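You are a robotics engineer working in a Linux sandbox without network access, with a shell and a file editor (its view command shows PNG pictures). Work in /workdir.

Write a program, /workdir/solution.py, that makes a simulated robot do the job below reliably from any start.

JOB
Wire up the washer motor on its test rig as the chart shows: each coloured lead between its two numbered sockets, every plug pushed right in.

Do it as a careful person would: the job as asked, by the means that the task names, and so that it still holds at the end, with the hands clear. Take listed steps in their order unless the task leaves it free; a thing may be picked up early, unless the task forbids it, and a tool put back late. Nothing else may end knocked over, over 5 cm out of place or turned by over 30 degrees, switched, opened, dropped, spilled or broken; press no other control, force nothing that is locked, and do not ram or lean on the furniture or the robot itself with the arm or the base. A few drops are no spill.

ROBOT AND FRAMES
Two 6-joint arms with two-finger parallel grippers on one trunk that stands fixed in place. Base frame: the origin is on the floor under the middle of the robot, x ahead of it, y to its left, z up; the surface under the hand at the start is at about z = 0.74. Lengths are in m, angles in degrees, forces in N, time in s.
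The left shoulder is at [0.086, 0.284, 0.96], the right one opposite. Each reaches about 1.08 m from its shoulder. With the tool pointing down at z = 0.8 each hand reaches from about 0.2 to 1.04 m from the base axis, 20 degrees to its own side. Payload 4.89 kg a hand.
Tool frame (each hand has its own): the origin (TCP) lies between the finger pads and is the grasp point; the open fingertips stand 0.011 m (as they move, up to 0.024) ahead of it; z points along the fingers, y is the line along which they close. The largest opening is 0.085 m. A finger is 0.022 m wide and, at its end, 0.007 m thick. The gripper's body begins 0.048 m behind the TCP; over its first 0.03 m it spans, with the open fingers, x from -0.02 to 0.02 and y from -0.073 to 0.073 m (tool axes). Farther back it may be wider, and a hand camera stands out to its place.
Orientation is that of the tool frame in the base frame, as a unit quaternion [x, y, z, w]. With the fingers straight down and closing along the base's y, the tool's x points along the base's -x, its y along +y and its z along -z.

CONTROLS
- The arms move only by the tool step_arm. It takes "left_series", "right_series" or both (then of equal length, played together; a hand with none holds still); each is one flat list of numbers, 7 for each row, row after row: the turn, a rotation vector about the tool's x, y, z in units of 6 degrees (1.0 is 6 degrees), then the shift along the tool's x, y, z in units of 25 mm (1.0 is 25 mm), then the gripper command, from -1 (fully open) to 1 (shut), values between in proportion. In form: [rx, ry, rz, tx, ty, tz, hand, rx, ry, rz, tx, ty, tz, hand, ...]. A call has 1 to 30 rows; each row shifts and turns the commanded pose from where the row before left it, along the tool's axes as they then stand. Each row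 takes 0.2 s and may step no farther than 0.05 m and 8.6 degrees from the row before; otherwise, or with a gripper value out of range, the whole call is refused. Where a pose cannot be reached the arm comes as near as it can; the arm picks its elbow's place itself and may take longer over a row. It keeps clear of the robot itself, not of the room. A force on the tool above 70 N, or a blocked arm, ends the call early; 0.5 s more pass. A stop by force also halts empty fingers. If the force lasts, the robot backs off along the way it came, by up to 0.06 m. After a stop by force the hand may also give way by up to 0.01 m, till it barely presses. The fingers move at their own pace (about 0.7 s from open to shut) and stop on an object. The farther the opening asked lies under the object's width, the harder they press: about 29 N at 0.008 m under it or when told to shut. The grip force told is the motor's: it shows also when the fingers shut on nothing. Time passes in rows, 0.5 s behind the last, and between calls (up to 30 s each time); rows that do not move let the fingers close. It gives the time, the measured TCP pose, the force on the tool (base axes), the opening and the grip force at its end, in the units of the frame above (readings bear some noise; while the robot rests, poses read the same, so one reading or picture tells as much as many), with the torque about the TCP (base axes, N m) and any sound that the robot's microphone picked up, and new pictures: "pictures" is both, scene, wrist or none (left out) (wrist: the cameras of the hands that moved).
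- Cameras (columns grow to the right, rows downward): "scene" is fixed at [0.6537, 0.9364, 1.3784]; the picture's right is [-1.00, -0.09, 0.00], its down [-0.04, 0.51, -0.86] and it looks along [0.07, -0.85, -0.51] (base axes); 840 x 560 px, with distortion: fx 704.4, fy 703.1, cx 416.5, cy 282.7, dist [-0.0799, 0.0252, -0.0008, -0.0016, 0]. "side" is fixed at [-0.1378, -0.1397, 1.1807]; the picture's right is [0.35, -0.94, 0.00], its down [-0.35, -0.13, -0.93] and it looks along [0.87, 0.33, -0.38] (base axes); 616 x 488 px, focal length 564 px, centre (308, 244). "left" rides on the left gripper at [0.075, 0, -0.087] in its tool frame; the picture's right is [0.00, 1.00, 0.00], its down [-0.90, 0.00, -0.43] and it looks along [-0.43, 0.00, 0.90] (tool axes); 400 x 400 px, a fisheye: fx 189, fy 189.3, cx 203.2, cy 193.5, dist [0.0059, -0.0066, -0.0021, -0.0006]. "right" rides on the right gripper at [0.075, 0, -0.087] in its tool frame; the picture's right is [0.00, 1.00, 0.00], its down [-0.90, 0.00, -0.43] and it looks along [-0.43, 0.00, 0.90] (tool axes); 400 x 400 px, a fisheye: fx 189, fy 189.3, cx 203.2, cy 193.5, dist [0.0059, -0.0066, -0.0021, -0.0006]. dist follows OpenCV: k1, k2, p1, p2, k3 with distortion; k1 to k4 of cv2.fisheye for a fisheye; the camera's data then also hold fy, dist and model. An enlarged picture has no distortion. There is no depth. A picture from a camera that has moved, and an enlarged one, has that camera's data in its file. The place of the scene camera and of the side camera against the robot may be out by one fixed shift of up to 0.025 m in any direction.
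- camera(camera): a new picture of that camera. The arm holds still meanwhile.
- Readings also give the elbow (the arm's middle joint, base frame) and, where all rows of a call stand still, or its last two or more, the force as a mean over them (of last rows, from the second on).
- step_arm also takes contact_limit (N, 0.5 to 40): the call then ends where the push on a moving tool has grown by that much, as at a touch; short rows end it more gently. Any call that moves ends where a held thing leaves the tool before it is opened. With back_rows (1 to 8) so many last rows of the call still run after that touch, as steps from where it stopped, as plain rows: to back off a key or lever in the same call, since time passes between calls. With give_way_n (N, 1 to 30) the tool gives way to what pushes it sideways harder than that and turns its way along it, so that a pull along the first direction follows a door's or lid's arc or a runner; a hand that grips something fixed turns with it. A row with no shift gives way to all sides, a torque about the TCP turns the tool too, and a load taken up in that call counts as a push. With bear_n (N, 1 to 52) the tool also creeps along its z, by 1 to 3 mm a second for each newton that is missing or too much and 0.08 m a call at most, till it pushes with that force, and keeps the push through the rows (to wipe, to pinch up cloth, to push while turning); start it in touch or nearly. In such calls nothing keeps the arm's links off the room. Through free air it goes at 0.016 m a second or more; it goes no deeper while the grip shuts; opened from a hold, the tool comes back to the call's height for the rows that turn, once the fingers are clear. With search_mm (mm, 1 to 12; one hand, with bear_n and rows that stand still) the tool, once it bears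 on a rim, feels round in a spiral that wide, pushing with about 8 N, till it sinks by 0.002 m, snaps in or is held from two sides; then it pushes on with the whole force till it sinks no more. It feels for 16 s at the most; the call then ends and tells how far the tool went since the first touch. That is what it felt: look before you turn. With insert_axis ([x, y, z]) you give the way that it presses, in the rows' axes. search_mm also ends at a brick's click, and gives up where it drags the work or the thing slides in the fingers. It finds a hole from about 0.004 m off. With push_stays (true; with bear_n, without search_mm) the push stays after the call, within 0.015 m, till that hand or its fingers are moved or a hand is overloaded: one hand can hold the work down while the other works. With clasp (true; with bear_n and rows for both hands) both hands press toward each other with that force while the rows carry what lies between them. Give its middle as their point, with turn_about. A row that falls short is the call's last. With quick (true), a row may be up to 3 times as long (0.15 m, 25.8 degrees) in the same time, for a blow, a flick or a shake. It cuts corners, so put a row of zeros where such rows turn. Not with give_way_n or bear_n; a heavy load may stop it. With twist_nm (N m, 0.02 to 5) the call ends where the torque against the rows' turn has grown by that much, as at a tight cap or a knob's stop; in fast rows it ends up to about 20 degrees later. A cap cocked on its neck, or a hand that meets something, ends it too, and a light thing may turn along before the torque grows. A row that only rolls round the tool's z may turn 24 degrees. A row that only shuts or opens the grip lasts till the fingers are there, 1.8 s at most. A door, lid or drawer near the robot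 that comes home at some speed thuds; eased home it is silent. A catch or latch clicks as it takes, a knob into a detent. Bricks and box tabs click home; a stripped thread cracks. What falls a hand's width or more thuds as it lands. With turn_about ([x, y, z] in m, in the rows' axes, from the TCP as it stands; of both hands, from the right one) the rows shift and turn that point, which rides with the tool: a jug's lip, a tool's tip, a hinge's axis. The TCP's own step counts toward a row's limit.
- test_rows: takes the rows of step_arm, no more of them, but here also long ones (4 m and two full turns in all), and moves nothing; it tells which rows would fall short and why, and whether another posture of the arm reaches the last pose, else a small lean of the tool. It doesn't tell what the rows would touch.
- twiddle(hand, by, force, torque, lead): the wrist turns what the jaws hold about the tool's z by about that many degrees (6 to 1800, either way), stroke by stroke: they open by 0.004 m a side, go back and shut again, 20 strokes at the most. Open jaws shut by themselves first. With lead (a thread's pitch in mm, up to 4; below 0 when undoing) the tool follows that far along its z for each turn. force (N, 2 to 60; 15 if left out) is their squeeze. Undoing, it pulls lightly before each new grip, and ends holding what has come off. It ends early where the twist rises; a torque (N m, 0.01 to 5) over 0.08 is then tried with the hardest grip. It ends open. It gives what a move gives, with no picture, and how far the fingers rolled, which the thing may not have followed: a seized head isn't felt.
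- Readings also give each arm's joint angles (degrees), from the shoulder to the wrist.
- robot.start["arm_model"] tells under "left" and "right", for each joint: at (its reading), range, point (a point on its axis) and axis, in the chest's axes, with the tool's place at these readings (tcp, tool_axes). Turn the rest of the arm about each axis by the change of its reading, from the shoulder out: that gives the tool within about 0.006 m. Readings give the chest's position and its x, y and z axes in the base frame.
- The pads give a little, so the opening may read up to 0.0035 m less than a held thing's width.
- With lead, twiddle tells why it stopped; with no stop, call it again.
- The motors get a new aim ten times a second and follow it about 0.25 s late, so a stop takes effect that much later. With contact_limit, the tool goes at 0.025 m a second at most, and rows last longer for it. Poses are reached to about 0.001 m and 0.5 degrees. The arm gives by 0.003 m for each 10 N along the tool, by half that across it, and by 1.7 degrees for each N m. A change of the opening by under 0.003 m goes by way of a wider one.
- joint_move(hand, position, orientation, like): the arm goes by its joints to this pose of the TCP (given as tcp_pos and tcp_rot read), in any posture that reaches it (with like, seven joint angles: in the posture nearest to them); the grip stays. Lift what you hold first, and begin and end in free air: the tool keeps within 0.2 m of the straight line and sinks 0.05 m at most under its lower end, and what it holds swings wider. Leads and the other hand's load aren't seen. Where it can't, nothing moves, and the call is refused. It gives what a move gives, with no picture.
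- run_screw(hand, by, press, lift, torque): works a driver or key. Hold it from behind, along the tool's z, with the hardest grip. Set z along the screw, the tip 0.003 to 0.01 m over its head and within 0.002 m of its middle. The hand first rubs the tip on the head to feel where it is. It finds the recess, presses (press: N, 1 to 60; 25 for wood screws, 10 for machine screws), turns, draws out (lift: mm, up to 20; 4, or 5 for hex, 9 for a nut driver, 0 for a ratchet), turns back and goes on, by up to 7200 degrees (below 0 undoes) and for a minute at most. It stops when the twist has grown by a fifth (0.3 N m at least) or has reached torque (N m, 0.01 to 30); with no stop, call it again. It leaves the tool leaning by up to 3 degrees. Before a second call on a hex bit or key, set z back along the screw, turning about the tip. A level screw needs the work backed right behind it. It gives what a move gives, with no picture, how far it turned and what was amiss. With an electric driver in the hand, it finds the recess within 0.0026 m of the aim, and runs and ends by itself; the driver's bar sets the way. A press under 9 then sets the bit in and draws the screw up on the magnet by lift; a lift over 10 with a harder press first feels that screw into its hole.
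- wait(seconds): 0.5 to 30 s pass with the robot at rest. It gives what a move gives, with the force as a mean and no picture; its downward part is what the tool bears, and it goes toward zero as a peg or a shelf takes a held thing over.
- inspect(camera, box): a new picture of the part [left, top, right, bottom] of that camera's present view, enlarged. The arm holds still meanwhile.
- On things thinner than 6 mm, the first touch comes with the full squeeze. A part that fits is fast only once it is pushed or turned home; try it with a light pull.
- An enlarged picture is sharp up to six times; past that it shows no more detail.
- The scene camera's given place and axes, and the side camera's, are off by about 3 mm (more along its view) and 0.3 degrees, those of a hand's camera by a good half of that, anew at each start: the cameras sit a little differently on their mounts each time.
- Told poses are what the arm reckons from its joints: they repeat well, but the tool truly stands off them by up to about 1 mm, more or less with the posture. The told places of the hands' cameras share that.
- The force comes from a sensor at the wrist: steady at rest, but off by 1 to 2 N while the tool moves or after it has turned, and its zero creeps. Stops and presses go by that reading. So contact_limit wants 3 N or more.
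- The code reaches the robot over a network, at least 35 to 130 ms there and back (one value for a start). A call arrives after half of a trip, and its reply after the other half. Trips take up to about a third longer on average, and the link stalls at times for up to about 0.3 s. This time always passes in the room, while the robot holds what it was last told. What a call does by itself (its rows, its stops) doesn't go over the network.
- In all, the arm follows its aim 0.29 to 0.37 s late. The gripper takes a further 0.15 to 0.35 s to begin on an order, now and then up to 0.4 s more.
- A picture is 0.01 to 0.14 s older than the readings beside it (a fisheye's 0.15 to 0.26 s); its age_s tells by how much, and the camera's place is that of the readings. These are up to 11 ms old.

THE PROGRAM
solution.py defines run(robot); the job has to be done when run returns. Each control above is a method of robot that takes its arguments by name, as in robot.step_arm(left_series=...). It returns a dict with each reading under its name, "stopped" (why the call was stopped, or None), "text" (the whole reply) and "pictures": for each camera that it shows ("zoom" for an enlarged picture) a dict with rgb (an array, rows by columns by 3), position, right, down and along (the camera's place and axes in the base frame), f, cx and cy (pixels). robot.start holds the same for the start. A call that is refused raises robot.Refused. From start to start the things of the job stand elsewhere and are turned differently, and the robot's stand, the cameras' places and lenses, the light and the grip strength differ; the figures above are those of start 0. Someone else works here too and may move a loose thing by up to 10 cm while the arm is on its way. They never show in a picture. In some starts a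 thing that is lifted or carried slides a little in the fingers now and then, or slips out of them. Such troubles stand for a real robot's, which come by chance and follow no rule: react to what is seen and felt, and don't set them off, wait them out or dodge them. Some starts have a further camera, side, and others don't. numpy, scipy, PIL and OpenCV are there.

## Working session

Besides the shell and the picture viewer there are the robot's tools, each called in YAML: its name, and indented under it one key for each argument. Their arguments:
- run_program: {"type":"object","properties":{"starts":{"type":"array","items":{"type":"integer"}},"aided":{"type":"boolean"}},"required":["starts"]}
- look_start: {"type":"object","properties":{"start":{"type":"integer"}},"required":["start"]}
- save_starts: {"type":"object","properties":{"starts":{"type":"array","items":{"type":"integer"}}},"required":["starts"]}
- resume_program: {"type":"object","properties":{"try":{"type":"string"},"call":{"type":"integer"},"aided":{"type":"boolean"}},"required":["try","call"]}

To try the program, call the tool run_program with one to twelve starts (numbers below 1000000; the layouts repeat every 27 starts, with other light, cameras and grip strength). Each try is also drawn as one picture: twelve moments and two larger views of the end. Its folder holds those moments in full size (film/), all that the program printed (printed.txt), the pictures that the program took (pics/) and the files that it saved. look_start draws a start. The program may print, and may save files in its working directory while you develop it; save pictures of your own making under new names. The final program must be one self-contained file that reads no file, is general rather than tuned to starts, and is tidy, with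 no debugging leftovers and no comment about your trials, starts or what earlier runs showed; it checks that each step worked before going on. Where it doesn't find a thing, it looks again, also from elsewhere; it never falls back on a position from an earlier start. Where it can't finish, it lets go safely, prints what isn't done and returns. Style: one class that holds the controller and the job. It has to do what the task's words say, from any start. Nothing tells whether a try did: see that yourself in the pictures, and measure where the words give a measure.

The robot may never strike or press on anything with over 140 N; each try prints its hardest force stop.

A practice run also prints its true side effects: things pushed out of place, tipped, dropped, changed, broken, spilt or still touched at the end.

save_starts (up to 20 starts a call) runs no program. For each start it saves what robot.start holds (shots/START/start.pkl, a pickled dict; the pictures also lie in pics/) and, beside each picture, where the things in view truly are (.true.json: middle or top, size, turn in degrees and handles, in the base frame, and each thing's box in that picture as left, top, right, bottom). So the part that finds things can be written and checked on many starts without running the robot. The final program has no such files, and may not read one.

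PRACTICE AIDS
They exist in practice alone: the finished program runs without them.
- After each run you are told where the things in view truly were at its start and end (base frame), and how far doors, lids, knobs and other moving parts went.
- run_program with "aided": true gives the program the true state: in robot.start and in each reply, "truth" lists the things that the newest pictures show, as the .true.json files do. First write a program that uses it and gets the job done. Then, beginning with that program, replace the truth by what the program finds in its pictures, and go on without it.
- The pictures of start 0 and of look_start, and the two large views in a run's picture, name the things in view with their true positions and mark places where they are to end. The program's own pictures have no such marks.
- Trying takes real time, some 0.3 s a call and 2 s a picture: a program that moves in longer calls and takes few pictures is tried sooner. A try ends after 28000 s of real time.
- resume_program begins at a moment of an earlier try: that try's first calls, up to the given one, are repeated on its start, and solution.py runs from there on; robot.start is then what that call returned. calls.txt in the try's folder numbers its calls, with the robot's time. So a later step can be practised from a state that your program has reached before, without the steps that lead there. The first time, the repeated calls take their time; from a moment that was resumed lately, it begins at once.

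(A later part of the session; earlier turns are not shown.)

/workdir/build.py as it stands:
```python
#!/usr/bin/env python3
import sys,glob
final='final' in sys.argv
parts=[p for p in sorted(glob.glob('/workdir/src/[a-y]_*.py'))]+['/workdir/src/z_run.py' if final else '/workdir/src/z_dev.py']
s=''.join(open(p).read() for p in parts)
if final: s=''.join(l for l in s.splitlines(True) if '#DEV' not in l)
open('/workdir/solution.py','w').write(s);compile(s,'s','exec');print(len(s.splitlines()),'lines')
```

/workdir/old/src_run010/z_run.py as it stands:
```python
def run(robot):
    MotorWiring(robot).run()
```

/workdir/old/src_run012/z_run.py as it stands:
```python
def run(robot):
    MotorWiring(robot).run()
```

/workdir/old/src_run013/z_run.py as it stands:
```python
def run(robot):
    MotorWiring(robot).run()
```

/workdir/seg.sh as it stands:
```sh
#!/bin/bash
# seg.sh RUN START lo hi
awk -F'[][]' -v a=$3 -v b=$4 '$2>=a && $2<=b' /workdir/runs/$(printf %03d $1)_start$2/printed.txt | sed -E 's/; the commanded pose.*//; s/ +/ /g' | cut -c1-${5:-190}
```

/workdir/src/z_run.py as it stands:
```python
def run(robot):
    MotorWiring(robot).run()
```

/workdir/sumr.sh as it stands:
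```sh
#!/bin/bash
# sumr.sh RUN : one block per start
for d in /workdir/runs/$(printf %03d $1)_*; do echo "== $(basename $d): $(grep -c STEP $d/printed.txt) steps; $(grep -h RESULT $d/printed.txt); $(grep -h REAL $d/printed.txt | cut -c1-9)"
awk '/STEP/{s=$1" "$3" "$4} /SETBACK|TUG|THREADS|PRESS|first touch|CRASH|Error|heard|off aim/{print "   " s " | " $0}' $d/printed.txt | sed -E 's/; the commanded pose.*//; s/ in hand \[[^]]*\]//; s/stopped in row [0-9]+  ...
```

run_program:
  starts: [54,55,57,58,74,77,78,80,81,69,61,67]

```text
start 54: the program ran to its end; ended at 1331 s after 665 calls; force stops 0; side effects: none; picture: runs/017_start54/film.png
truly, at the start (base frame, m): green lead middle [0.726, 0.241, 0.744]; green plug middle [0.817, 0.213, 0.746], turned -116.0 degrees; green plug middle [0.789, 0.185, 0.746], turned -114.0 degrees; black lead middle [0.929, 0.36, 0.743]; black plug middle [0.999, 0.329, 0.746], turned -106.0 degrees; black plug middle [0.987, 0.288, 0.746], turned -106.0 degrees; white lead middle [0.617, 0.06, 0.743]; white plug middle [0.706, 0.042, 0.746], turned -115.0 degrees; white plug middle [0.688, 0.004, 0.746], turned -115.0 degrees; red lead middle [0.82, 0.349, 0.743]; red plug middle [0.91, 0.351, 0.746], turned -103.0 degrees; red plug middle [0.901, 0.31, 0.746], turned -102.0 degrees; blue lead middle [0.495, -0.072, 0.743]; blue plug middle [0.574, -0.112, 0.746], turned -126.0 degrees; blue plug middle [0.549, -0.146, 0.746], turned -126.0 degrees; orange lead middle [0.735, 0.204, 0.745]
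truly, at the end (base frame, m): green lead middle [0.903, 0.286, 0.761]; green plug middle [0.976, 0.24, 0.78], turned -135.0 degrees; green plug middle [0.944, 0.208, 0.78], turned -135.0 degrees; black lead middle [0.854, 0.227, 0.762]; black plug middle [0.921, 0.185, 0.78], turned -135.0 degrees; black plug middle [0.866, 0.13, 0.78], turned -135.0 degrees; white lead middle [0.811, 0.194, 0.762]; white plug middle [0.898, 0.162, 0.78], turned -135.0 degrees; white plug middle [0.843, 0.107, 0.78], turned -135.0 degrees; red lead middle [0.734, 0.116, 0.763]; red plug middle [0.821, 0.085, 0.78], turned -135.0 degrees; red plug middle [0.765, 0.029, 0.78], turned -135.0 degrees; blue lead middle [0.692, 0.062, 0.763]; blue plug middle [0.798, 0.062, 0.78], turned -135.0 degrees; blue plug middle [0.688, -0.048, 0.78], turned -135.0 degrees; orange lead middle [0.663, 0.046, 0.767]

start 55: the program ran to its end; ended at 1033 s after 534 calls; force stops 0; side effects: none; picture: runs/017_start55/film.png
truly, at the start (base frame, m): green lead middle [0.717, 0.185, 0.744]; green plug middle [0.807, 0.178, 0.746], turned -108.0 degrees; green plug middle [0.794, 0.138, 0.746], turned -108.0 degrees; black lead middle [0.889, 0.332, 0.743]; black plug middle [0.971, 0.294, 0.746], turned -129.0 degrees; black plug middle [0.944, 0.261, 0.746], turned -129.0 degrees; white lead middle [0.713, 0.08, 0.744]; white plug middle [0.783, 0.027, 0.746], turned -136.0 degrees; white plug middle [0.753, -0.002, 0.746], turned -136.0 degrees; red lead middle [0.803, 0.225, 0.743]; red plug middle [0.893, 0.218, 0.746], turned -108.0 degrees; red plug middle [0.88, 0.178, 0.746], turned -108.0 degrees; blue lead middle [0.436, -0.058, 0.743]; blue plug middle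 [0.525, -0.076, 0.746], turned -115.0 degrees; blue plug middle [0.507, -0.114, 0.746], turned -115.0 degrees; orange lead middle [0.676, 0.146, 0.743]
truly, at the end (base frame, m): green lead middle [0.9, 0.212, 0.761]; green plug middle [0.976, 0.169, 0.78], turned -135.0 degrees; green plug middle [0.944, 0.137, 0.78], turned -135.0 degrees; black lead middle [0.834, 0.146, 0.764]; black plug middle [0.921, 0.114, 0.78], turned -135.0 degrees; black plug middle [0.866, 0.059, 0.78], turned -135.0 degrees; white lead middle [0.816, 0.127, 0.762]; white plug middle [0.898, 0.092, 0.78], turned -135.0 degrees; white plug middle [0.843, 0.036, 0.78], turned -135.0 degrees; red lead middle [0.733, 0.045, 0.764]; red plug middle [0.821, 0.014, 0.78], turned -135.0 degrees; red plug middle [0.765, -0.041, 0.78], turned -135.0 degrees; blue lead middle [0.689, -0.01, 0.764]; blue plug middle [0.798, -0.009, 0.78], turned -135.0 degrees; blue plug middle [0.688, -0.119, 0.78], turned -135.0 degrees; orange lead middle [0.666, -0.02, 0.765]

start 57: the program ran to its end; ended at 1239 s after 635 calls; force stops 0; side effects: none; picture: runs/017_start57/film.png
truly, at the start (base frame, m): green lead middle [0.746, 0.165, 0.743]; green plug middle [0.823, 0.118, 0.746], turned -135.0 degrees; green plug middle [0.793, 0.089, 0.746], turned -135.0 degrees; black lead middle [0.866, 0.235, 0.743]; black plug middle [0.956, 0.225, 0.746], turned -110.0 degrees; black plug middle [0.941, 0.185, 0.746], turned -110.0 degrees; white lead middle [0.704, 0.089, 0.743]; white plug middle [0.755, 0.038, 0.746], turned -123.0 degrees; white plug middle [0.732, 0.003, 0.746], turned -123.0 degrees; red lead middle [0.901, 0.389, 0.743]; red plug middle [0.943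, 0.31, 0.746], turned -165.0 degrees; red plug middle [0.903, 0.299, 0.746], turned -165.0 degrees; blue lead middle [0.45, 0.01, 0.743]; blue plug middle [0.537, -0.015, 0.746], turned -120.0 degrees; blue plug middle [0.516, -0.051, 0.746], turned -119.0 degrees; orange lead middle [0.595, 0.178, 0.743]
truly, at the end (base frame, m): green lead middle [0.936, 0.249, 0.763]; green plug middle [1.011, 0.205, 0.78], turned -135.0 degrees; green plug middle [0.979, 0.172, 0.78], turned -135.0 degrees; black lead middle [0.87, 0.181, 0.761]; black plug middle [0.956, 0.15, 0.78], turned -135.0 degrees; black plug middle [0.901, 0.094, 0.78], turned -135.0 degrees; white lead middle [0.868, 0.171, 0.767]; white plug middle [0.934, 0.127, 0.78], turned -135.0 degrees; white plug middle [0.879, 0.072, 0.78], turned -135.0 degrees; red lead middle [0.769, 0.081, 0.762]; red plug middle [0.856, 0.049, 0.78], turned -135.0 degrees; red plug middle [0.801, -0.006, 0.78], turned -135.0 degrees; blue lead middle [0.723, 0.025, 0.766]; blue plug middle [0.833, 0.026, 0.78], turned -135.0 degrees; blue plug middle [0.723, -0.084, 0.78], turned -135.0 degrees; orange lead middle [0.704, 0.017, 0.776]

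start 58: the program ran to its end; ended at 1165 s after 566 calls; force stops 0; side effects: none; picture: runs/017_start58/film.png
truly, at the start (base frame, m): green lead middle [0.795, 0.383, 0.744]; green plug middle [0.829, 0.3, 0.746], turned -167.0 degrees; green plug middle [0.788, 0.293, 0.746], turned -173.0 degrees; black lead middle [0.857, 0.504, 0.743]; black plug middle [0.943, 0.478, 0.746], turned -121.0 degrees; black plug middle [0.922, 0.442, 0.746], turned -121.0 degrees; white lead middle [0.735, 0.238, 0.743]; white plug middle [0.815, 0.195, 0.746], turned -131.0 degrees; white plug middle [0.786, 0.165, 0.746], turned -129.0 degrees; red lead middle [0.843, 0.37, 0.743]; red plug middle [0.931, 0.352, 0.746], turned -116.0 degrees; red plug middle [0.913, 0.313, 0.746], turned -115.0 degrees; blue lead middle [0.47, 0.125, 0.743]; blue plug middle [0.548, 0.08, 0.746], turned -134.0 degrees; blue plug middle [0.519, 0.05, 0.746], turned -133.0 degrees; orange lead middle [0.666, 0.224, 0.743]
truly, at the end (base frame, m): green lead middle [0.9, 0.354, 0.764]; green plug middle [0.976, 0.311, 0.78], turned -135.0 degrees; green plug middle [0.944, 0.278, 0.78], turned -3.0 degrees; black lead middle [0.835, 0.287, 0.761]; black plug middle [0.921, 0.256, 0.78], turned -135.0 degrees; black plug middle [0.866, 0.201, 0.78], turned -135.0 degrees; white lead middle [0.812, 0.265, 0.763]; white plug middle [0.898, 0.233, 0.78], turned -135.0 degrees; white plug middle [0.843, 0.178, 0.78], turned -135.0 degrees; red lead middle [0.734, 0.187, 0.763]; red plug middle [0.821, 0.155, 0.78], turned -135.0 degrees; red plug middle [0.765, 0.1, 0.78], turned -135.0 degrees; blue lead middle [0.688, 0.132, 0.768]; blue plug middle [0.798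, 0.133, 0.78], turned -135.0 degrees; blue plug middle [0.688, 0.022, 0.78], turned -135.0 degrees; orange lead middle [0.667, 0.121, 0.762]

start 74: the program ran to its end; ended at 1070 s after 540 calls; force stops 0; side effects: none; picture: runs/017_start74/film.png
truly, at the start (base frame, m): green lead middle [0.683, 0.245, 0.743]; green plug middle [0.767, 0.214, 0.746], turned -124.0 degrees; green plug middle [0.744, 0.179, 0.746], turned -124.0 degrees; black lead middle [0.812, 0.288, 0.743]; black plug middle [0.868, 0.229, 0.746], turned -135.0 degrees; black plug middle [0.838, 0.199, 0.746], turned -135.0 degrees; white lead middle [0.604, 0.256, 0.743]; white plug middle [0.668, 0.192, 0.746], turned -144.0 degrees; white plug middle [0.633, 0.171, 0.746], turned -149.0 degrees; red lead middle [0.745, 0.391, 0.743]; red plug middle [0.78, 0.308, 0.746], turned -171.0 degrees; red plug middle [0.739, 0.301, 0.746], turned -171.0 degrees; blue lead middle [0.463, -0.002, 0.743]; blue plug middle [0.519, -0.072, 0.746], turned -155.0 degrees; blue plug middle [0.481, -0.09, 0.746], turned -155.0 degrees; orange lead middle [0.563, 0.13, 0.743]
truly, at the end (base frame, m): green lead middle [0.865, 0.249, 0.763]; green plug middle [0.941, 0.205, 0.78], turned -135.0 degrees; green plug middle [0.908, 0.172, 0.78], turned -135.0 degrees; black lead middle [0.811, 0.191, 0.766]; black plug middle [0.886, 0.15, 0.78], turned -135.0 degrees; black plug middle [0.83, 0.094, 0.78], turned -135.0 degrees; white lead middle [0.776, 0.158, 0.762]; white plug middle [0.863, 0.127, 0.78], turned -135.0 degrees; white plug middle [0.808, 0.072, 0.78], turned -135.0 degrees; red lead middle [0.697, 0.08, 0.764]; red plug middle [0.785, 0.049,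 0.78], turned -135.0 degrees; red plug middle [0.73, -0.006, 0.78], turned -135.0 degrees; blue lead middle [0.653, 0.026, 0.768]; blue plug middle [0.763, 0.027, 0.78], turned -135.0 degrees; blue plug middle [0.652, -0.084, 0.78], turned -135.0 degrees; orange lead middle [0.632, 0.015, 0.763]

start 77: the program ran to its end; ended at 1141 s after 583 calls; force stops 0; side effects: none; picture: runs/017_start77/film.png
truly, at the start (base frame, m): green lead middle [0.816, 0.225, 0.743]; green plug middle [0.889, 0.173, 0.746], turned -139.0 degrees; green plug middle [0.858, 0.145, 0.746], turned -139.0 degrees; black lead middle [0.767, 0.387, 0.743]; black plug middle [0.831, 0.323, 0.746], turned -149.0 degrees; black plug middle [0.795, 0.301, 0.746], turned -149.0 degrees; white lead middle [0.735, 0.12, 0.743]; white plug middle [0.821, 0.093, 0.746], turned -121.0 degrees; white plug middle [0.8, 0.057, 0.746], turned -121.0 degrees; red lead middle [0.862, 0.273, 0.743]; red plug middle [0.952, 0.265, 0.746], turned -109.0 degrees; red plug middle [0.938, 0.225, 0.746], turned -109.0 degrees; blue lead middle [0.484, -0.035, 0.743]; blue plug middle [0.568, -0.06, 0.746], turned -114.0 degrees; blue plug middle [0.551, -0.098, 0.746], turned -114.0 degrees; orange lead middle [0.645, 0.118, 0.743]
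truly, at the end (base frame, m): green lead middle [0.936, 0.249, 0.763]; green plug middle [1.012, 0.205, 0.78], turned -135.0 degrees; green plug middle [0.979, 0.172, 0.78], turned -135.0 degrees; black lead middle [0.869, 0.182, 0.766]; black plug middle [0.956, 0.15, 0.78], turned -135.0 degrees; black plug middle [0.901, 0.094, 0.78], turned -135.0 degrees; white lead middle [0.847, 0.158, 0.761]; white plug middle [0.934, 0.127, 0.78], turned -135.0 degrees; white plug middle [0.879, 0.072, 0.78], turned -135.0 degrees; red lead middle [0.769, 0.081, 0.764]; red plug middle [0.856, 0.049, 0.78], turned -135.0 degrees; red plug middle [0.801, -0.006, 0.78], turned -135.0 degrees; blue lead middle [0.725, 0.027, 0.769]; blue plug middle [0.833, 0.027, 0.78], turned -135.0 degrees; blue plug middle [0.723, -0.084, 0.78], turned -135.0 degrees; orange lead middle [0.702, 0.014, 0.761]

start 78: the program ran to its end; ended at 1099 s after 551 calls; force stops 0; side effects: none; picture: runs/017_start78/film.png
truly, at the start (base frame, m): green lead middle [0.703, 0.28, 0.743]; green plug middle [0.773, 0.223, 0.746], turned -141.0 degrees; green plug middle [0.74, 0.198, 0.746], turned -142.0 degrees; black lead middle [0.831, 0.335, 0.743]; black plug middle [0.866, 0.252, 0.746], turned -171.0 degrees; black plug middle [0.824, 0.245, 0.746], turned -171.0 degrees; white lead middle [0.567, 0.087, 0.743]; white plug middle [0.657, 0.082, 0.746], turned -107.0 degrees; white plug middle [0.645, 0.042, 0.746], turned -107.0 degrees; red lead middle [0.697, 0.342, 0.744]; red plug middle [0.787, 0.335, 0.746], turned -105.0 degrees; red plug middle [0.774, 0.296, 0.746], turned -109.0 degrees; blue lead middle [0.434, -0.006, 0.743]; blue plug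 middle [0.513, -0.049, 0.746], turned -132.0 degrees; blue plug middle [0.485, -0.08, 0.746], turned -132.0 degrees; orange lead middle [0.642, 0.232, 0.743]
truly, at the end (base frame, m): green lead middle [0.829, 0.284, 0.764]; green plug middle [0.905, 0.24, 0.78], turned -135.0 degrees; green plug middle [0.873, 0.208, 0.78], turned -135.0 degrees; black lead middle [0.763, 0.216, 0.763]; black plug middle [0.85, 0.185, 0.78], turned -135.0 degrees; black plug middle [0.795, 0.13, 0.78], turned -135.0 degrees; white lead middle [0.741, 0.194, 0.761]; white plug middle [0.828, 0.162, 0.78], turned -135.0 degrees; white plug middle [0.773, 0.107, 0.78], turned -135.0 degrees; red lead middle [0.663, 0.116, 0.765]; red plug middle [0.75, 0.085, 0.78], turned -135.0 degrees; red plug middle [0.695, 0.029, 0.78], turned -135.0 degrees; blue lead middle [0.618, 0.061, 0.764]; blue plug middle [0.727, 0.062, 0.78], turned -135.0 degrees; blue plug middle [0.617, -0.048, 0.78], turned -136.0 degrees; orange lead middle [0.596, 0.051, 0.764]

start 80: the program ran to its end; ended at 1145 s after 578 calls; force stops 0; side effects: none; picture: runs/017_start80/film.png
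truly, at the start (base frame, m): green lead middle [0.747, 0.296, 0.743]; green plug middle [0.822, 0.246, 0.746], turned -138.0 degrees; green plug middle [0.79, 0.218, 0.746], turned -138.0 degrees; black lead middle [0.836, 0.338, 0.743]; black plug middle [0.893, 0.278, 0.746], turned -136.0 degrees; black plug middle [0.862, 0.249, 0.746], turned -136.0 degrees; white lead middle [0.686, 0.222, 0.743]; white plug middle [0.764, 0.178, 0.746], turned -133.0 degrees; white plug middle [0.736, 0.147, 0.746], turned -133.0 degrees; red lead middle [0.719, 0.405, 0.743]; red plug middle [0.797, 0.361, 0.746], turned -133.0 degrees; red plug middle [0.769, 0.33, 0.746], turned -133.0 degrees; blue lead middle [0.414, 0.066, 0.743]; blue plug middle [0.462, -0.01, 0.746], turned -161.0 degrees; blue plug middle [0.422, -0.024, 0.746], turned -161.0 degrees; orange lead middle [0.57, 0.168, 0.743]
truly, at the end (base frame, m): green lead middle [0.83, 0.283, 0.762]; green plug middle [0.905, 0.24, 0.78], turned -135.0 degrees; green plug middle [0.873, 0.207, 0.78], turned -135.0 degrees; black lead middle [0.775, 0.225, 0.765]; black plug middle [0.85, 0.185, 0.78], turned -135.0 degrees; black plug middle [0.795, 0.13, 0.78], turned -135.0 degrees; white lead middle [0.741, 0.194, 0.761]; white plug middle [0.828, 0.162, 0.78], turned -135.0 degrees; white plug middle [0.773, 0.107, 0.78], turned -135.0 degrees; red lead middle [0.663, 0.117, 0.765]; red plug middle [0.75, 0.085, 0.78], turned -135.0 degrees; red plug middle [0.695, 0.029, 0.78], turned -135.0 degrees; blue lead middle [0.618, 0.061, 0.765]; blue plug middle [0.727, 0.062, 0.78], turned -135.0 degrees; blue plug middle [0.617, -0.048, 0.78], turned -135.0 degrees; orange lead middle [0.596, 0.05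, 0.764]

start 81: the program ran to its end; ended at 1251 s after 600 calls; force stops 0; side effects: none; picture: runs/017_start81/film.png
truly, at the start (base frame, m): green lead middle [0.726, 0.241, 0.744]; green plug middle [0.817, 0.213, 0.746], turned -116.0 degrees; green plug middle [0.789, 0.185, 0.746], turned -114.0 degrees; black lead middle [0.929, 0.36, 0.743]; black plug middle [0.999, 0.329, 0.746], turned -106.0 degrees; black plug middle [0.987, 0.288, 0.746], turned -106.0 degrees; white lead middle [0.617, 0.06, 0.743]; white plug middle [0.706, 0.042, 0.746], turned -115.0 degrees; white plug middle [0.688, 0.004, 0.746], turned -115.0 degrees; red lead middle [0.82, 0.349, 0.743]; red plug middle [0.91, 0.351, 0.746], turned -103.0 degrees; red plug middle [0.901, 0.31, 0.746], turned -102.0 degrees; blue lead middle [0.495, -0.072, 0.743]; blue plug middle [0.574, -0.112, 0.746], turned -126.0 degrees; blue plug middle [0.549, -0.146, 0.746], turned -126.0 degrees; orange lead middle [0.735, 0.204, 0.745]
truly, at the end (base frame, m): green lead middle [0.903, 0.286, 0.762]; green plug middle [0.976, 0.24, 0.78], turned -135.0 degrees; green plug middle [0.944, 0.208, 0.78], turned -135.0 degrees; black lead middle [0.854, 0.227, 0.761]; black plug middle [0.921, 0.185, 0.78], turned -135.0 degrees; black plug middle [0.866, 0.13, 0.78], turned -135.0 degrees; white lead middle [0.811, 0.194, 0.764]; white plug middle [0.898, 0.162, 0.78], turned -135.0 degrees; white plug middle [0.843, 0.107, 0.78], turned -135.0 degrees; red lead middle [0.734, 0.117, 0.763]; red plug middle [0.821, 0.085, 0.78], turned -135.0 degrees; red plug middle [0.765, 0.029, 0.78], turned -135.0 degrees; blue lead middle [0.69, 0.062, 0.765]; blue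 plug middle [0.798, 0.062, 0.78], turned -135.0 degrees; blue plug middle [0.688, -0.048, 0.78], turned -135.0 degrees; orange lead middle [0.667, 0.05, 0.768]

start 69: the program ran to its end; ended at 1052 s after 533 calls; force stops 0; side effects: none; picture: runs/017_start69/film.png
truly, at the start (base frame, m): green lead middle [0.758, 0.289, 0.743]; green plug middle [0.835, 0.242, 0.746], turned -135.0 degrees; green plug middle [0.805, 0.212, 0.746], turned -135.0 degrees; black lead middle [0.89, 0.465, 0.743]; black plug middle [0.948, 0.397, 0.746], turned -153.0 degrees; black plug middle [0.911, 0.378, 0.746], turned -153.0 degrees; white lead middle [0.714, 0.166, 0.743]; white plug middle [0.779, 0.103, 0.746], turned -148.0 degrees; white plug middle [0.743, 0.081, 0.746], turned -148.0 degrees; red lead middle [0.85, 0.376, 0.743]; red plug middle [0.9, 0.301, 0.746], turned -160.0 degrees; red plug middle [0.861, 0.287, 0.746], turned -160.0 degrees; blue lead middle [0.426, 0.047, 0.743]; blue plug middle [0.509, 0.012, 0.746], turned -126.0 degrees; blue plug middle [0.485, -0.022, 0.746], turned -126.0 degrees; orange lead middle [0.574, 0.183, 0.743]
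truly, at the end (base frame, m): green lead middle [0.902, 0.285, 0.761]; green plug middle [0.976, 0.24, 0.78], turned -135.0 degrees; green plug middle [0.944, 0.208, 0.78], turned -135.0 degrees; black lead middle [0.834, 0.217, 0.764]; black plug middle [0.921, 0.185, 0.78], turned -135.0 degrees; black plug middle [0.866, 0.13, 0.78], turned -135.0 degrees; white lead middle [0.811, 0.194, 0.763]; white plug middle [0.898, 0.162, 0.78], turned -135.0 degrees; white plug middle [0.843, 0.107, 0.78], turned -135.0 degrees; red lead middle [0.736, 0.117, 0.761]; red plug middle [0.821, 0.085, 0.78], turned -135.0 degrees; red plug middle [0.765, 0.029, 0.78], turned -135.0 degrees; blue lead middle [0.688, 0.061, 0.767]; blue plug middle [0.798, 0.062, 0.78], turned -135.0 degrees; blue plug middle [0.688, -0.048, 0.78], turned -135.0 degrees; orange lead middle [0.667, 0.05, 0.762]

start 61: the program ran to its end; ended at 1102 s after 534 calls; force stops 0; side effects: none; picture: runs/017_start61/film.png
truly, at the start (base frame, m): green lead middle [0.729, 0.345, 0.743]; green plug middle [0.789, 0.275, 0.746], turned -174.0 degrees; green plug middle [0.747, 0.271, 0.746], turned -174.0 degrees; black lead middle [0.885, 0.4, 0.743]; black plug middle [0.975, 0.392, 0.746], turned -109.0 degrees; black plug middle [0.961, 0.352, 0.746], turned -109.0 degrees; white lead middle [0.606, 0.322, 0.743]; white plug middle [0.661, 0.251, 0.746], turned -156.0 degrees; white plug middle [0.623, 0.234, 0.746], turned -156.0 degrees; red lead middle [0.677, 0.433, 0.743]; red plug middle [0.763, 0.407, 0.746], turned -120.0 degrees; red plug middle [0.742, 0.37, 0.746], turned -120.0 degrees; blue lead middle [0.477, -0.012, 0.743]; blue plug middle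 [0.514, -0.094, 0.746], turned -169.0 degrees; blue plug middle [0.473, -0.102, 0.746], turned -169.0 degrees; orange lead middle [0.661, 0.189, 0.743]
truly, at the end (base frame, m): green lead middle [0.852, 0.295, 0.765]; green plug middle [0.941, 0.275, 0.78], turned -135.0 degrees; green plug middle [0.908, 0.243, 0.78], turned -135.0 degrees; black lead middle [0.799, 0.252, 0.763]; black plug middle [0.886, 0.22, 0.78], turned -135.0 degrees; black plug middle [0.83, 0.165, 0.78], turned -135.0 degrees; white lead middle [0.776, 0.23, 0.765]; white plug middle [0.863, 0.198, 0.78], turned -135.0 degrees; white plug middle [0.808, 0.142, 0.78], turned -135.0 degrees; red lead middle [0.698, 0.151, 0.763]; red plug middle [0.785, 0.12, 0.78], turned -135.0 degrees; red plug middle [0.73, 0.065, 0.78], turned -135.0 degrees; blue lead middle [0.653, 0.096, 0.768]; blue plug middle [0.763, 0.097, 0.78], turned -135.0 degrees; blue plug middle [0.652, -0.013, 0.78], turned -135.0 degrees; orange lead middle [0.62, 0.062, 0.761]

start 67: the program ran to its end; ended at 1096 s after 534 calls; force stops 0; side effects: none; picture: runs/017_start67/film.png
truly, at the start (base frame, m): green lead middle [0.734, 0.249, 0.743]; green plug middle [0.794, 0.183, 0.746], turned -151.0 degrees; green plug middle [0.757, 0.162, 0.746], turned -151.0 degrees; black lead middle [0.869, 0.414, 0.743]; black plug middle [0.901, 0.33, 0.746], turned -172.0 degrees; black plug middle [0.859, 0.324, 0.746], turned -173.0 degrees; white lead middle [0.721, 0.14, 0.743]; white plug middle [0.788, 0.08, 0.746], turned -145.0 degrees; white plug middle [0.754, 0.056, 0.746], turned -145.0 degrees; red lead middle [0.843, 0.335, 0.743]; red plug middle [0.89, 0.258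, 0.746], turned -162.0 degrees; red plug middle [0.85, 0.245, 0.746], turned -162.0 degrees; blue lead middle [0.498, -0.123, 0.743]; blue plug middle [0.557, -0.192, 0.746], turned -153.0 degrees; blue plug middle [0.519, -0.211, 0.746], turned -153.0 degrees; orange lead middle [0.634, 0.033, 0.743]
truly, at the end (base frame, m): green lead middle [0.9, 0.213, 0.765]; green plug middle [0.976, 0.169, 0.78], turned -135.0 degrees; green plug middle [0.944, 0.137, 0.78], turned -135.0 degrees; black lead middle [0.834, 0.147, 0.764]; black plug middle [0.921, 0.114, 0.78], turned -135.0 degrees; black plug middle [0.866, 0.059, 0.78], turned -135.0 degrees; white lead middle [0.811, 0.123, 0.763]; white plug middle [0.898, 0.092, 0.78], turned -135.0 degrees; white plug middle [0.843, 0.036, 0.78], turned -135.0 degrees; red lead middle [0.734, 0.045, 0.763]; red plug middle [0.821, 0.014, 0.78], turned -135.0 degrees; red plug middle [0.765, -0.041, 0.78], turned -135.0 degrees; blue lead middle [0.689, -0.009, 0.767]; blue plug middle [0.798, -0.009, 0.78], turned -135.0 degrees; blue plug middle [0.688, -0.119, 0.78], turned -135.0 degrees; orange lead middle [0.667, -0.021, 0.762]
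```

```bash
cd /workdir && ./sumr.sh 17 170; grep -h "shut 0.00" runs/017_*/printed.txt
```

```text
== 017_start54: 21 steps; [665] RESULT 16 set() 1330.9; REAL 1508
 [97] black 0 | [110] SETBACK the fingers do not hold the plug by its barrel
 [217] white 1 | [230] SETBACK the fingers do not hold the plug by its barrel
 [269] blue 0 | [286] SETBACK the plug sits badly in the fingers
 [357] orange 0 | [372] SETBACK the plug sits badly in the fingers
 [506] purple 0 | [514] plug [-175. -465. 6.] head -18 pitch 0 score 0.98 cost 0.72 open 11 tilt 0 TUG [-31.6 9.4 -0. ]
== 017_start55: 16 steps; [534] RESULT 16 set() 1033.2; REAL 1183
== 017_start57: 20 steps; [635] RESULT 16 set() 1238.8; REAL 1376
 [497] orange 1 | [510] SETBACK the fingers do not hold the plug by its barrel
 [519] orange 1 | [527] SETBACK the plug lies too close to other leads
 [535] orange 1 | [543] SETBACK the plug lies too close to other leads
 [551] orange 1 | [556] text: heard: pop
== 017_start58: 17 steps; [566] RESULT 16 set() 1164.4; REAL 1259
 [286] orange 0 | [294] plug [ -80.7 -323.3 5.6] head -17 pitch 0 score 0.97 cost 0.81 open 11 tilt 0 TUG [-66.2 16.9 -0. ]
== 017_start61: 16 steps; [534] RESULT 16 set() 1101.8; REAL 1184
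== 017_start67: 16 steps; [534] RESULT 16 set() 1096.3; REAL 1205
== 017_start69: 16 steps; [533] RESULT 16 set() 1051.7; REAL 1153
== 017_start74: 16 steps; [540] RESULT 16 set() 1069.8; REAL 1228
== 017_start77: 18 steps; [583] RESULT 16 set() 1140.5; REAL 1295
 [341] blue 0 | [349] plug [-111.9 -537. 5.3] head 20 pitch 0 score 0.82 cost 0.73 open 11 tilt 0 TUG [-37. -13.1 -0. ]
 [424] red 0 | [432] plug [-86.5 4.3 6.1] head 26 pitch -1 score 0.90 cost 0.87 open 11 tilt 0 THREADS TUG [-85. -40.4 -0. ]
== 017_start78: 17 steps; [551] RESULT 16 set() 1098.5; REAL 1200
 [336] green 0 | [344] plug [ -86.1 -147.6 4.7] head -8 pitch 1 score 0.85 cost 0.82 open 11 tilt 0 THREADS TUG [-74.1 7.7 -0. ]
== 017_start80: 18 steps; [578] RESULT 16 set() 1145.2; REAL 1242
 [339] red 0 | [347] plug [-160.6 -33.4 5.7] head 2 pitch 0 score 0.99 cost 0.73 open 11 tilt 0 TUG [-38.6 -1.4 -0. ]
 [482] green 0 | [490] plug [-64.2 -56.4 6.7] head -3 pitch -2 score 0.81 cost 0.81 open 11 tilt 0 TUG [-68.3 4. -0. ]
== 017_start81: 19 steps; [600] RESULT 16 set() 1251.0; REAL 1387
 [278] orange 0 | [286] SETBACK the plug lies too close to other leads
 [416] orange 0 | [431] SETBACK the plug sits badly in the fingers
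 [474] red 1 | [488] SETBACK the plug sits badly in the fingers
[517]   shut 0.0024 31.5 [0.9 0.1 1.2]
[297]   shut 0.0031 22.7 [ 0.1  0.1 -0.1]
[352]   shut 0.0029 33.8 [ 0.3 -0.8  0.1]
[435]   shut 0.0029 33.6 [-0.8  0.7  1.4]
[347]   shut 0.0027 31.3 [-0.9  0.1 -0.4]
[350]   shut 0.0024 40.6 [-0.5  1.2  0.7]
[493]   shut 0.0028 40.5 [0.9 0.4 2.3]
```

```bash
cd /workdir && cp -r src old/src_run017; ./seg.sh 17 54 97 125 170; echo ...; ./seg.sh 17 54 217 310 170; echo ...; ./seg.sh 17 54 357 400 170
```

```text
[97] order 0.20
[97] STEP black 0 [-28.1 45.8 5.5] score 1.01 loose 14+2 t 179.9
[105] plug [-26.9 46.6 4.3] head 30 pitch 5 score 0.98 cost 0.01 open 18 in hand [-13.5 -0. 28.5] tilt 20 
[107] hover [0.6 0.2 0.6] 1.02
[108] down [-0.1 -0.5 0.3] [-1.5 0.2 0.3]
[109] shut 0.0115 31.5 [-1.3 -0.1 0.5]
[109] hoist [-135. -96. 5.5] 5 43
[110] text: stopped in row 3 (left hand): the held thing left the tool
[110] SETBACK the fingers do not hold the plug by its barrel
[120] order 0.20
[120] STEP black 0 [-48.8 83.1 5.5] score 0.99 loose 14+2 t 220.3
...
[217] STEP white 1 [-174.3 -91.5 5.5] score 1.04 loose 11+5 t 425.0
[225] plug [-174.3 -91.8 6.1] head 81 pitch -3 score 1.03 cost 0.00 open 18 in hand [-14.5 0. 25.7] tilt 12 
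[227] hover [ 0.2 0. -0.3] 0.96
[228] down [-0.7 -0.1 -0.1] [-1.8 -0.6 0.5]
[229] shut 0.0115 32.0 [-2.2 -0.5 0.6]
[230] text: stopped in row 8 (left hand): the held thing left the tool
[230] SETBACK the fingers do not hold the plug by its barrel
[239] STEP white 1 [-177.8 -82.9 5.5] score 1.01 loose 11+5 t 461.1
[247] plug [-177.7 -83.5 5.6] head 92 pitch -3 score 1.03 cost 0.12 open 18 in hand [-14.5 0. 25.7] tilt 12 
[249] hover [-0.4 1.4 -0.4] 0.95
[250] down [ 0.4 0.9 -0.6] [-0.2 0.2 -0.7]
[251] shut 0.0115 32.2 [-0.1 0.3 -0.3]
[253] held [1. 0.1 0.1] [-0. -0.1 0.2] 0.87 w 0.0115
[255] enter 4 [-11.5 0.2 -0.8] [1.3 0.1 0.1]
[256] push [ 1. 0.2 -0.7] [-9.8 -1.1 2.3] True
[257] push [ 1.1 0.3 -0.7] [-12.5 -3. 2.8] True
[258] push [ 1.2 0.2 -0.6] [-19. -2.5 5.1] True
[269] order 0.20
[269] STEP blue 0 [ -30.2 -573.6 5.5] score 0.97 loose 10+6 t 515.7
[277] plug [ -28.9 -573.7 4.9] head 9 pitch -0 score 1.00 cost 0.00 open 18 in hand [-14.5 0. 25.9] tilt 15 
[279] hover [ 0.1 -0.2 0.1] 1.00
[280] down [ 0.2 -0.4 0.2] [-0.6 -0.2 0.5]
[281] shut 0.0115 32.0 [-0.7 0.1 1.1]
[281] hoist [-195. -308. 5.5] 12 50
[286] held [0.1 0.2 1.6] [-0.5 0.3 7.5] 0.93 w 0.0115
[286] SETBACK the plug sits badly in the fingers
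[286] set down [-190. -368. 5.5]
[297] order 0.20
[297] STEP blue 0 [-184.7 -295.6 5.5] score 0.93 loose 10+6 t 589.8
[305] plug [-184.9 -296.1 5.6] head 20 pitch -1 score 1.00 cost 0.00 open 18 in hand [-14.5 0. 25.7] tilt 14 
[307] hover [-0.1 0.2 0.2] 1.00
[308] down [ 0.2 -0.5 -0.1] [-0. -1. -0.1]
[309] shut 0.0115 31.9 [-0.4 -1.1 0. ]
[309] hoist [-195. -352. 5.5] 8 50
...
[357] order 0.20
[357] STEP orange 0 [ -84.4 -238.1 5.5] score 0.94 loose 8+8 t 711.3
[365] plug [ -83.8 -238.3 5.4] head -50 pitch -0 score 0.97 cost 0.98 open 18 in hand [-1. 0. 22.1] tilt 15 
[367] hover [-0. 0.1 -0. ] 1.00
[368] down [ 0. -0.5 -0. ] [ 0.6 0.8 -0.2]
[369] shut 0.0115 32.0 [ 0.9 0.8 -0.5]
[369] hoist [-125. -470. 5.5] 10 42
[372] SETBACK the plug sits badly in the fingers
[372] set down [-190. -367.6 5.5]
[383] order 0.20
[383] STEP red 0 [-124.3 34.4 5.5] score 0.99 loose 8+8 t 779.5
[391] plug [-124.7 33.5 5.7] head 30 pitch -0 score 1.00 cost 0.04 open 18 in hand [-14.5 -0. 25.7] tilt 15 
[393] hover [-0.1 -0. 0.1] 1.00
[394] down [-0.2 -0. -0.1] [ 1.4 -0.6 -0.1]
[395] shut 0.0115 32.0 [ 1.3 -0.6 -0.3]
[395] hoist [-195. -310. 5.5] 7 49
[400] held [ 0.4 -0. -0.1] [-0. -0.2 0.6] 0.94 w 0.0115
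```

```bash
cd /workdir && ./seg.sh 17 57 497 600 170; echo; ./seg.sh 17 81 278 290 170; echo ...; ./seg.sh 17 81 416 520 170
```

```text
[497] STEP orange 1 [-201. -438.8 5.5] score 0.88 loose 1+15 t 1004.5
[505] plug [-201.7 -437.8 5.3] head -100 pitch -0 score 0.99 cost 0.00 open 18 in hand [-14.5 0. 25.7] tilt 15 
[507] hover [-0.1 -0. 0.2] 1.00
[508] down [ 0.4 -0.2 0.4] [-1.5 -1.3 0.8]
[509] shut 0.0116 21.3 [-1.7 -2. 0.9]
[510] text: stopped in row 20 (left hand): the held thing left the tool
[510] SETBACK the fingers do not hold the plug by its barrel
[519] STEP orange 1 [ -44.2 -397.9 5.5] score 0.91 loose 1+15 t 1043.6
[527] plug [ -44.6 -399.2 4.9] head -29 pitch -8 score 0.87 cost 7.57 open 18 in hand [-1. 0. 22.1] tilt 7 
[527] SETBACK the plug lies too close to other leads
[535] STEP orange 1 [ -46.2 -397.6 5.5] score 0.89 loose 1+15 t 1066.1
[543] plug [ -44.5 -399.3 5.1] head -29 pitch -9 score 0.87 cost 7.63 open 18 in hand [-1. 0. 22.1] tilt 6 
[543] SETBACK the plug lies too close to other leads
[551] STEP orange 1 [ -44.5 -397.7 5.5] score 0.93 loose 1+15 t 1088.7
[553] hover [0.1 0.2 0.1] 1.00
[554] down [ 0. -0.8 0.1] [ 2.4 0. -1.8]
[555] shut 0.0116 20.8 [ 1.3 1.2 -1.9]
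[556] text: heard: pop
[557] held [0. 0.1 0.4] [-0. 0.4 0.7] 0.91 w 0.0116
[557] hoist [-195. -276. 5.5] 11 50
[562] held [ 0.1 -0.1 -0.1] [-0. -0.3 1.8] 0.90 w 0.0116
[564] enter 11 [-11.8 0.1 0.3] [-0.9 -1.5 1.8]
[565] push [-0.1 0.1 0.3] [-13.8 -1.3 5. ] True
[566] push [ 0.2 0.1 -0.3] [-20.4 -2.8 4.1] True
[571] gap 1 -1.2 0.94
[571] gap 2 -1.2 0.97
[571] gap 3 -2.0 0.91
[573] gap 4 -0.6 0.90
[573] gap 5 -1.0 1.03
[573] gap 6 -0.4 1.07
[575] gap 7 -0.4 0.97
[575] gap 8 -0.2 0.99
[575] gap 9 -0.4 0.97
[577] gap 10 -2.0 0.00
[577] gap 12 -0.6 0.98
[579] gap 13 -0.8 0.97
[579] gap 14 -0.2 0.97
[579] gap 15 -0.6 0.96
[581] gap 16 -0.4 1.00
[583] gap 10 -2.0 0.00
[585] gap 10 -2.0 0.00
[593] STEP orange 1 [-188.2 -285.6 5.5] score 0.78 loose 1+15 t 1169.4

[278] order 0.20
[278] STEP orange 0 [ -82.3 -236. 5.5] score 0.79 loose 8+8 t 577.7
[286] plug [ -82.2 -236.1 5.7] head -50 pitch -0 score 0.89 cost 2.26 open 16 in hand [-1. 0. 21.1] tilt 10 
[286] SETBACK the plug lies too close to other leads
...
[416] order 0.24
[416] STEP orange 0 [ -65. -217.8 5.5] score 0.84 loose 4+12 t 858.4
[424] plug [ -65.4 -216.9 8. ] head -21 pitch 4 score 0.90 cost 1.09 open 18 in hand [-1. -0. 22.1] tilt 19 
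[426] hover [-0.5 0. 0.2] 0.98
[427] down [0.2 0.1 0.7] [0.6 1.3 1.8]
[428] shut 0.0116 35.8 [-0.1 0.8 -0.1]
[428] hoist [-195. -276. 5.5] 11 50
[431] SETBACK the plug sits badly in the fingers
[431] set down [-190. -367.6 5.5]
[442] order 0.20
[442] STEP red 0 [-124.6 32.8 5.5] score 0.95 loose 4+12 t 922.7
[450] plug [-124.2 32.2 6. ] head 29 pitch -1 score 1.00 cost 0.11 open 18 in hand [-14.5 0. 25.7] tilt 14 
[452] hover [ 0. -0.1 -0. ] 1.00
[453] down [-0. 0.3 -0.7] [-1.5 0.2 0. ]
[454] shut 0.0116 35.7 [-1.7 0.1 -0.5]
[454] hoist [-165. -270. 5.5] 7 44
[459] held [-0. -0.1 0.1] [-0. -0.4 1.7] 0.98 w 0.0116
[461] enter 7 [-11.9 -0.1 0.5] [-1. 2.5 1.3]
[462] push [-0.2 0.3 0.4] [-12.7 -0.4 2.3] True
[463] push [-0.3 0.2 0.4] [-17.7 -0.4 3.5] True
[474] STEP red 1 [-171.2 -273.5 5.5] score 0.99 loose 3+13 t 996.8
[482] plug [-171.6 -274. 6.4] head -89 pitch -0 score 0.98 cost 0.00 open 18 in hand [-14.5 0. 25.7] tilt 15 
[484] hover [-0. 0.1 -0.1] 1.00
[485] down [ 0.1 0.5 -0.1] [ 1.4 0.4 -0.6]
[486] shut 0.012 36.2 [0.4 0.6 2.1]
[488] held [ 0. -0.7 1. ] [-0.6 -1.5 8.1] 0.95 w 0.012
[488] SETBACK the plug sits badly in the fingers
[488] set down [-165. -270. 5.5]
[489] text: stopped in row 20 (left hand): the force on the tool changed by as much as was asked
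[499] STEP red 1 [-160.3 -287.1 5.5] score 0.92 loose 3+13 t 1053.2
[507] plug [-162.6 -286.7 6.3] head -85 pitch -0 score 0.99 cost 0.00 open 18 in hand [-14.5 0. 25.7] tilt 15 
[509] hover [-0.1 0. -0.1] 1.00
[510] down [-0.5 -0.1 -0.2] [ 1.2 -0.1 -0.1]
[511] shut 0.012 36.1 [1.3 0.1 0. ]
[513] held [-0.4 0.2 0.1] [-0. 0.4 1.2] 0.98 w 0.012
[515] enter 9 [-11.8 0. 0.8] [-4. -0.3 1.7]
[516] push [-0.4 0.2 0.5] [-18.1 -2. 2.9] True
```

View /workdir/runs/017_start57/film.png

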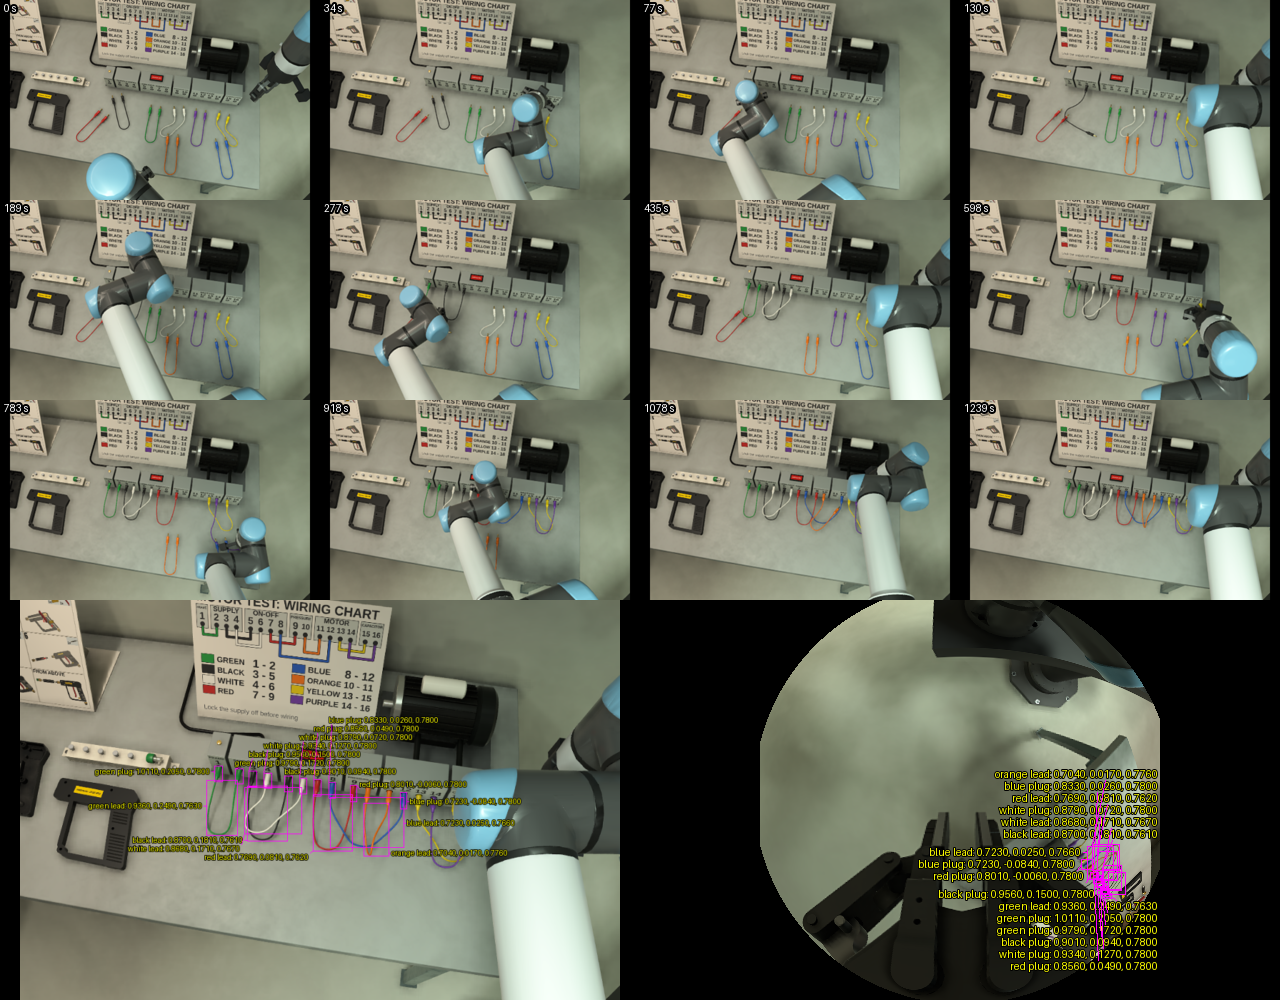

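```bash
cd /workdir && ./build.py final && python3 - <<'E'
import ast,re,collections
s=open('solution.py').read();t=ast.parse(s)
names=collections.Counter(n.id for n in ast.walk(t) if isinstance(n,ast.Name) and isinstance(n.ctx,ast.Load))
attrs=collections.Counter(n.attr for n in ast.walk(t) if isinstance(n,ast.Attribute) and isinstance(n.ctx,ast.Load))
for n in t.body:
    if isinstance(n,(ast.Import,ast.ImportFrom)):
        for a in n.names:
            k=a.asname or a.name
            if not names[k]: print('unused import',k)
    elif isinstance(n,ast.Assign):
        for x in ast.walk(n.targets[0]):
            if isinstance(x,ast.Name) and not names[x.id]: print('unused const',x.id)
    elif isinstance(n,ast.FunctionDef):
        if not names[n.name]: print('unused fn',n.name)
    elif isinstance(n,ast.ClassDef):
        for m in n.body:
            if isinstance(m,ast.FunctionDef) and not attrs[m.name]: print('unused method',m.name)
for f in ast.walk(t):
    if isinstance(f,ast.FunctionDef):
        st={x.id for x in ast.walk(f) if isinstance(x,ast.Name) and isinstance(x.ctx,ast.Store)}|{a.arg for a in f.args.args}
        ld={x.id for x in ast.walk(f) if isinstance(x,ast.Name) and isinstance(x.ctx,ast.Load)}
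        if st-ld-{'_','self'}: print(f.name,st-ld)
for i,l in enumerate(s.splitlines(),1):
    if len(l)>110: print(i,len(l),l.strip()[:100])
print(re.findall(r'.*\b(?:say|note|heard)\(.*',s))
E
python3 -m pyflakes solution.py 2>&1 | head
```

```text
1185 lines
unused method __init__
unused fn run
605 121 covers_any = any(loop_depth([chart[other]], middle_of(twin)) > 0 for twin in loose if twin.colour ==
608 113 0.2 * covers_any + covers * (0.8 + 0.5 * ramp(place[0], -0.12, -0.04) + ramp(rear, -0.2, -0.17)))
614 114 return (ramp(plug.score, 0.75, 0.45) + sum(cost for other, (cost, _) in table[k].items() if other in
867 117 if ends.min() > 0 and ends.max() < len(view.rgb) and np.all(distance(seated, middle_of(plug)) > 12 *
903 114 found = min(finds, key=lambda find: distance(middle_of(find), middle_of(plug)) / 0.1 - find.score)
[]
python3.13: No module named pyflakes
```

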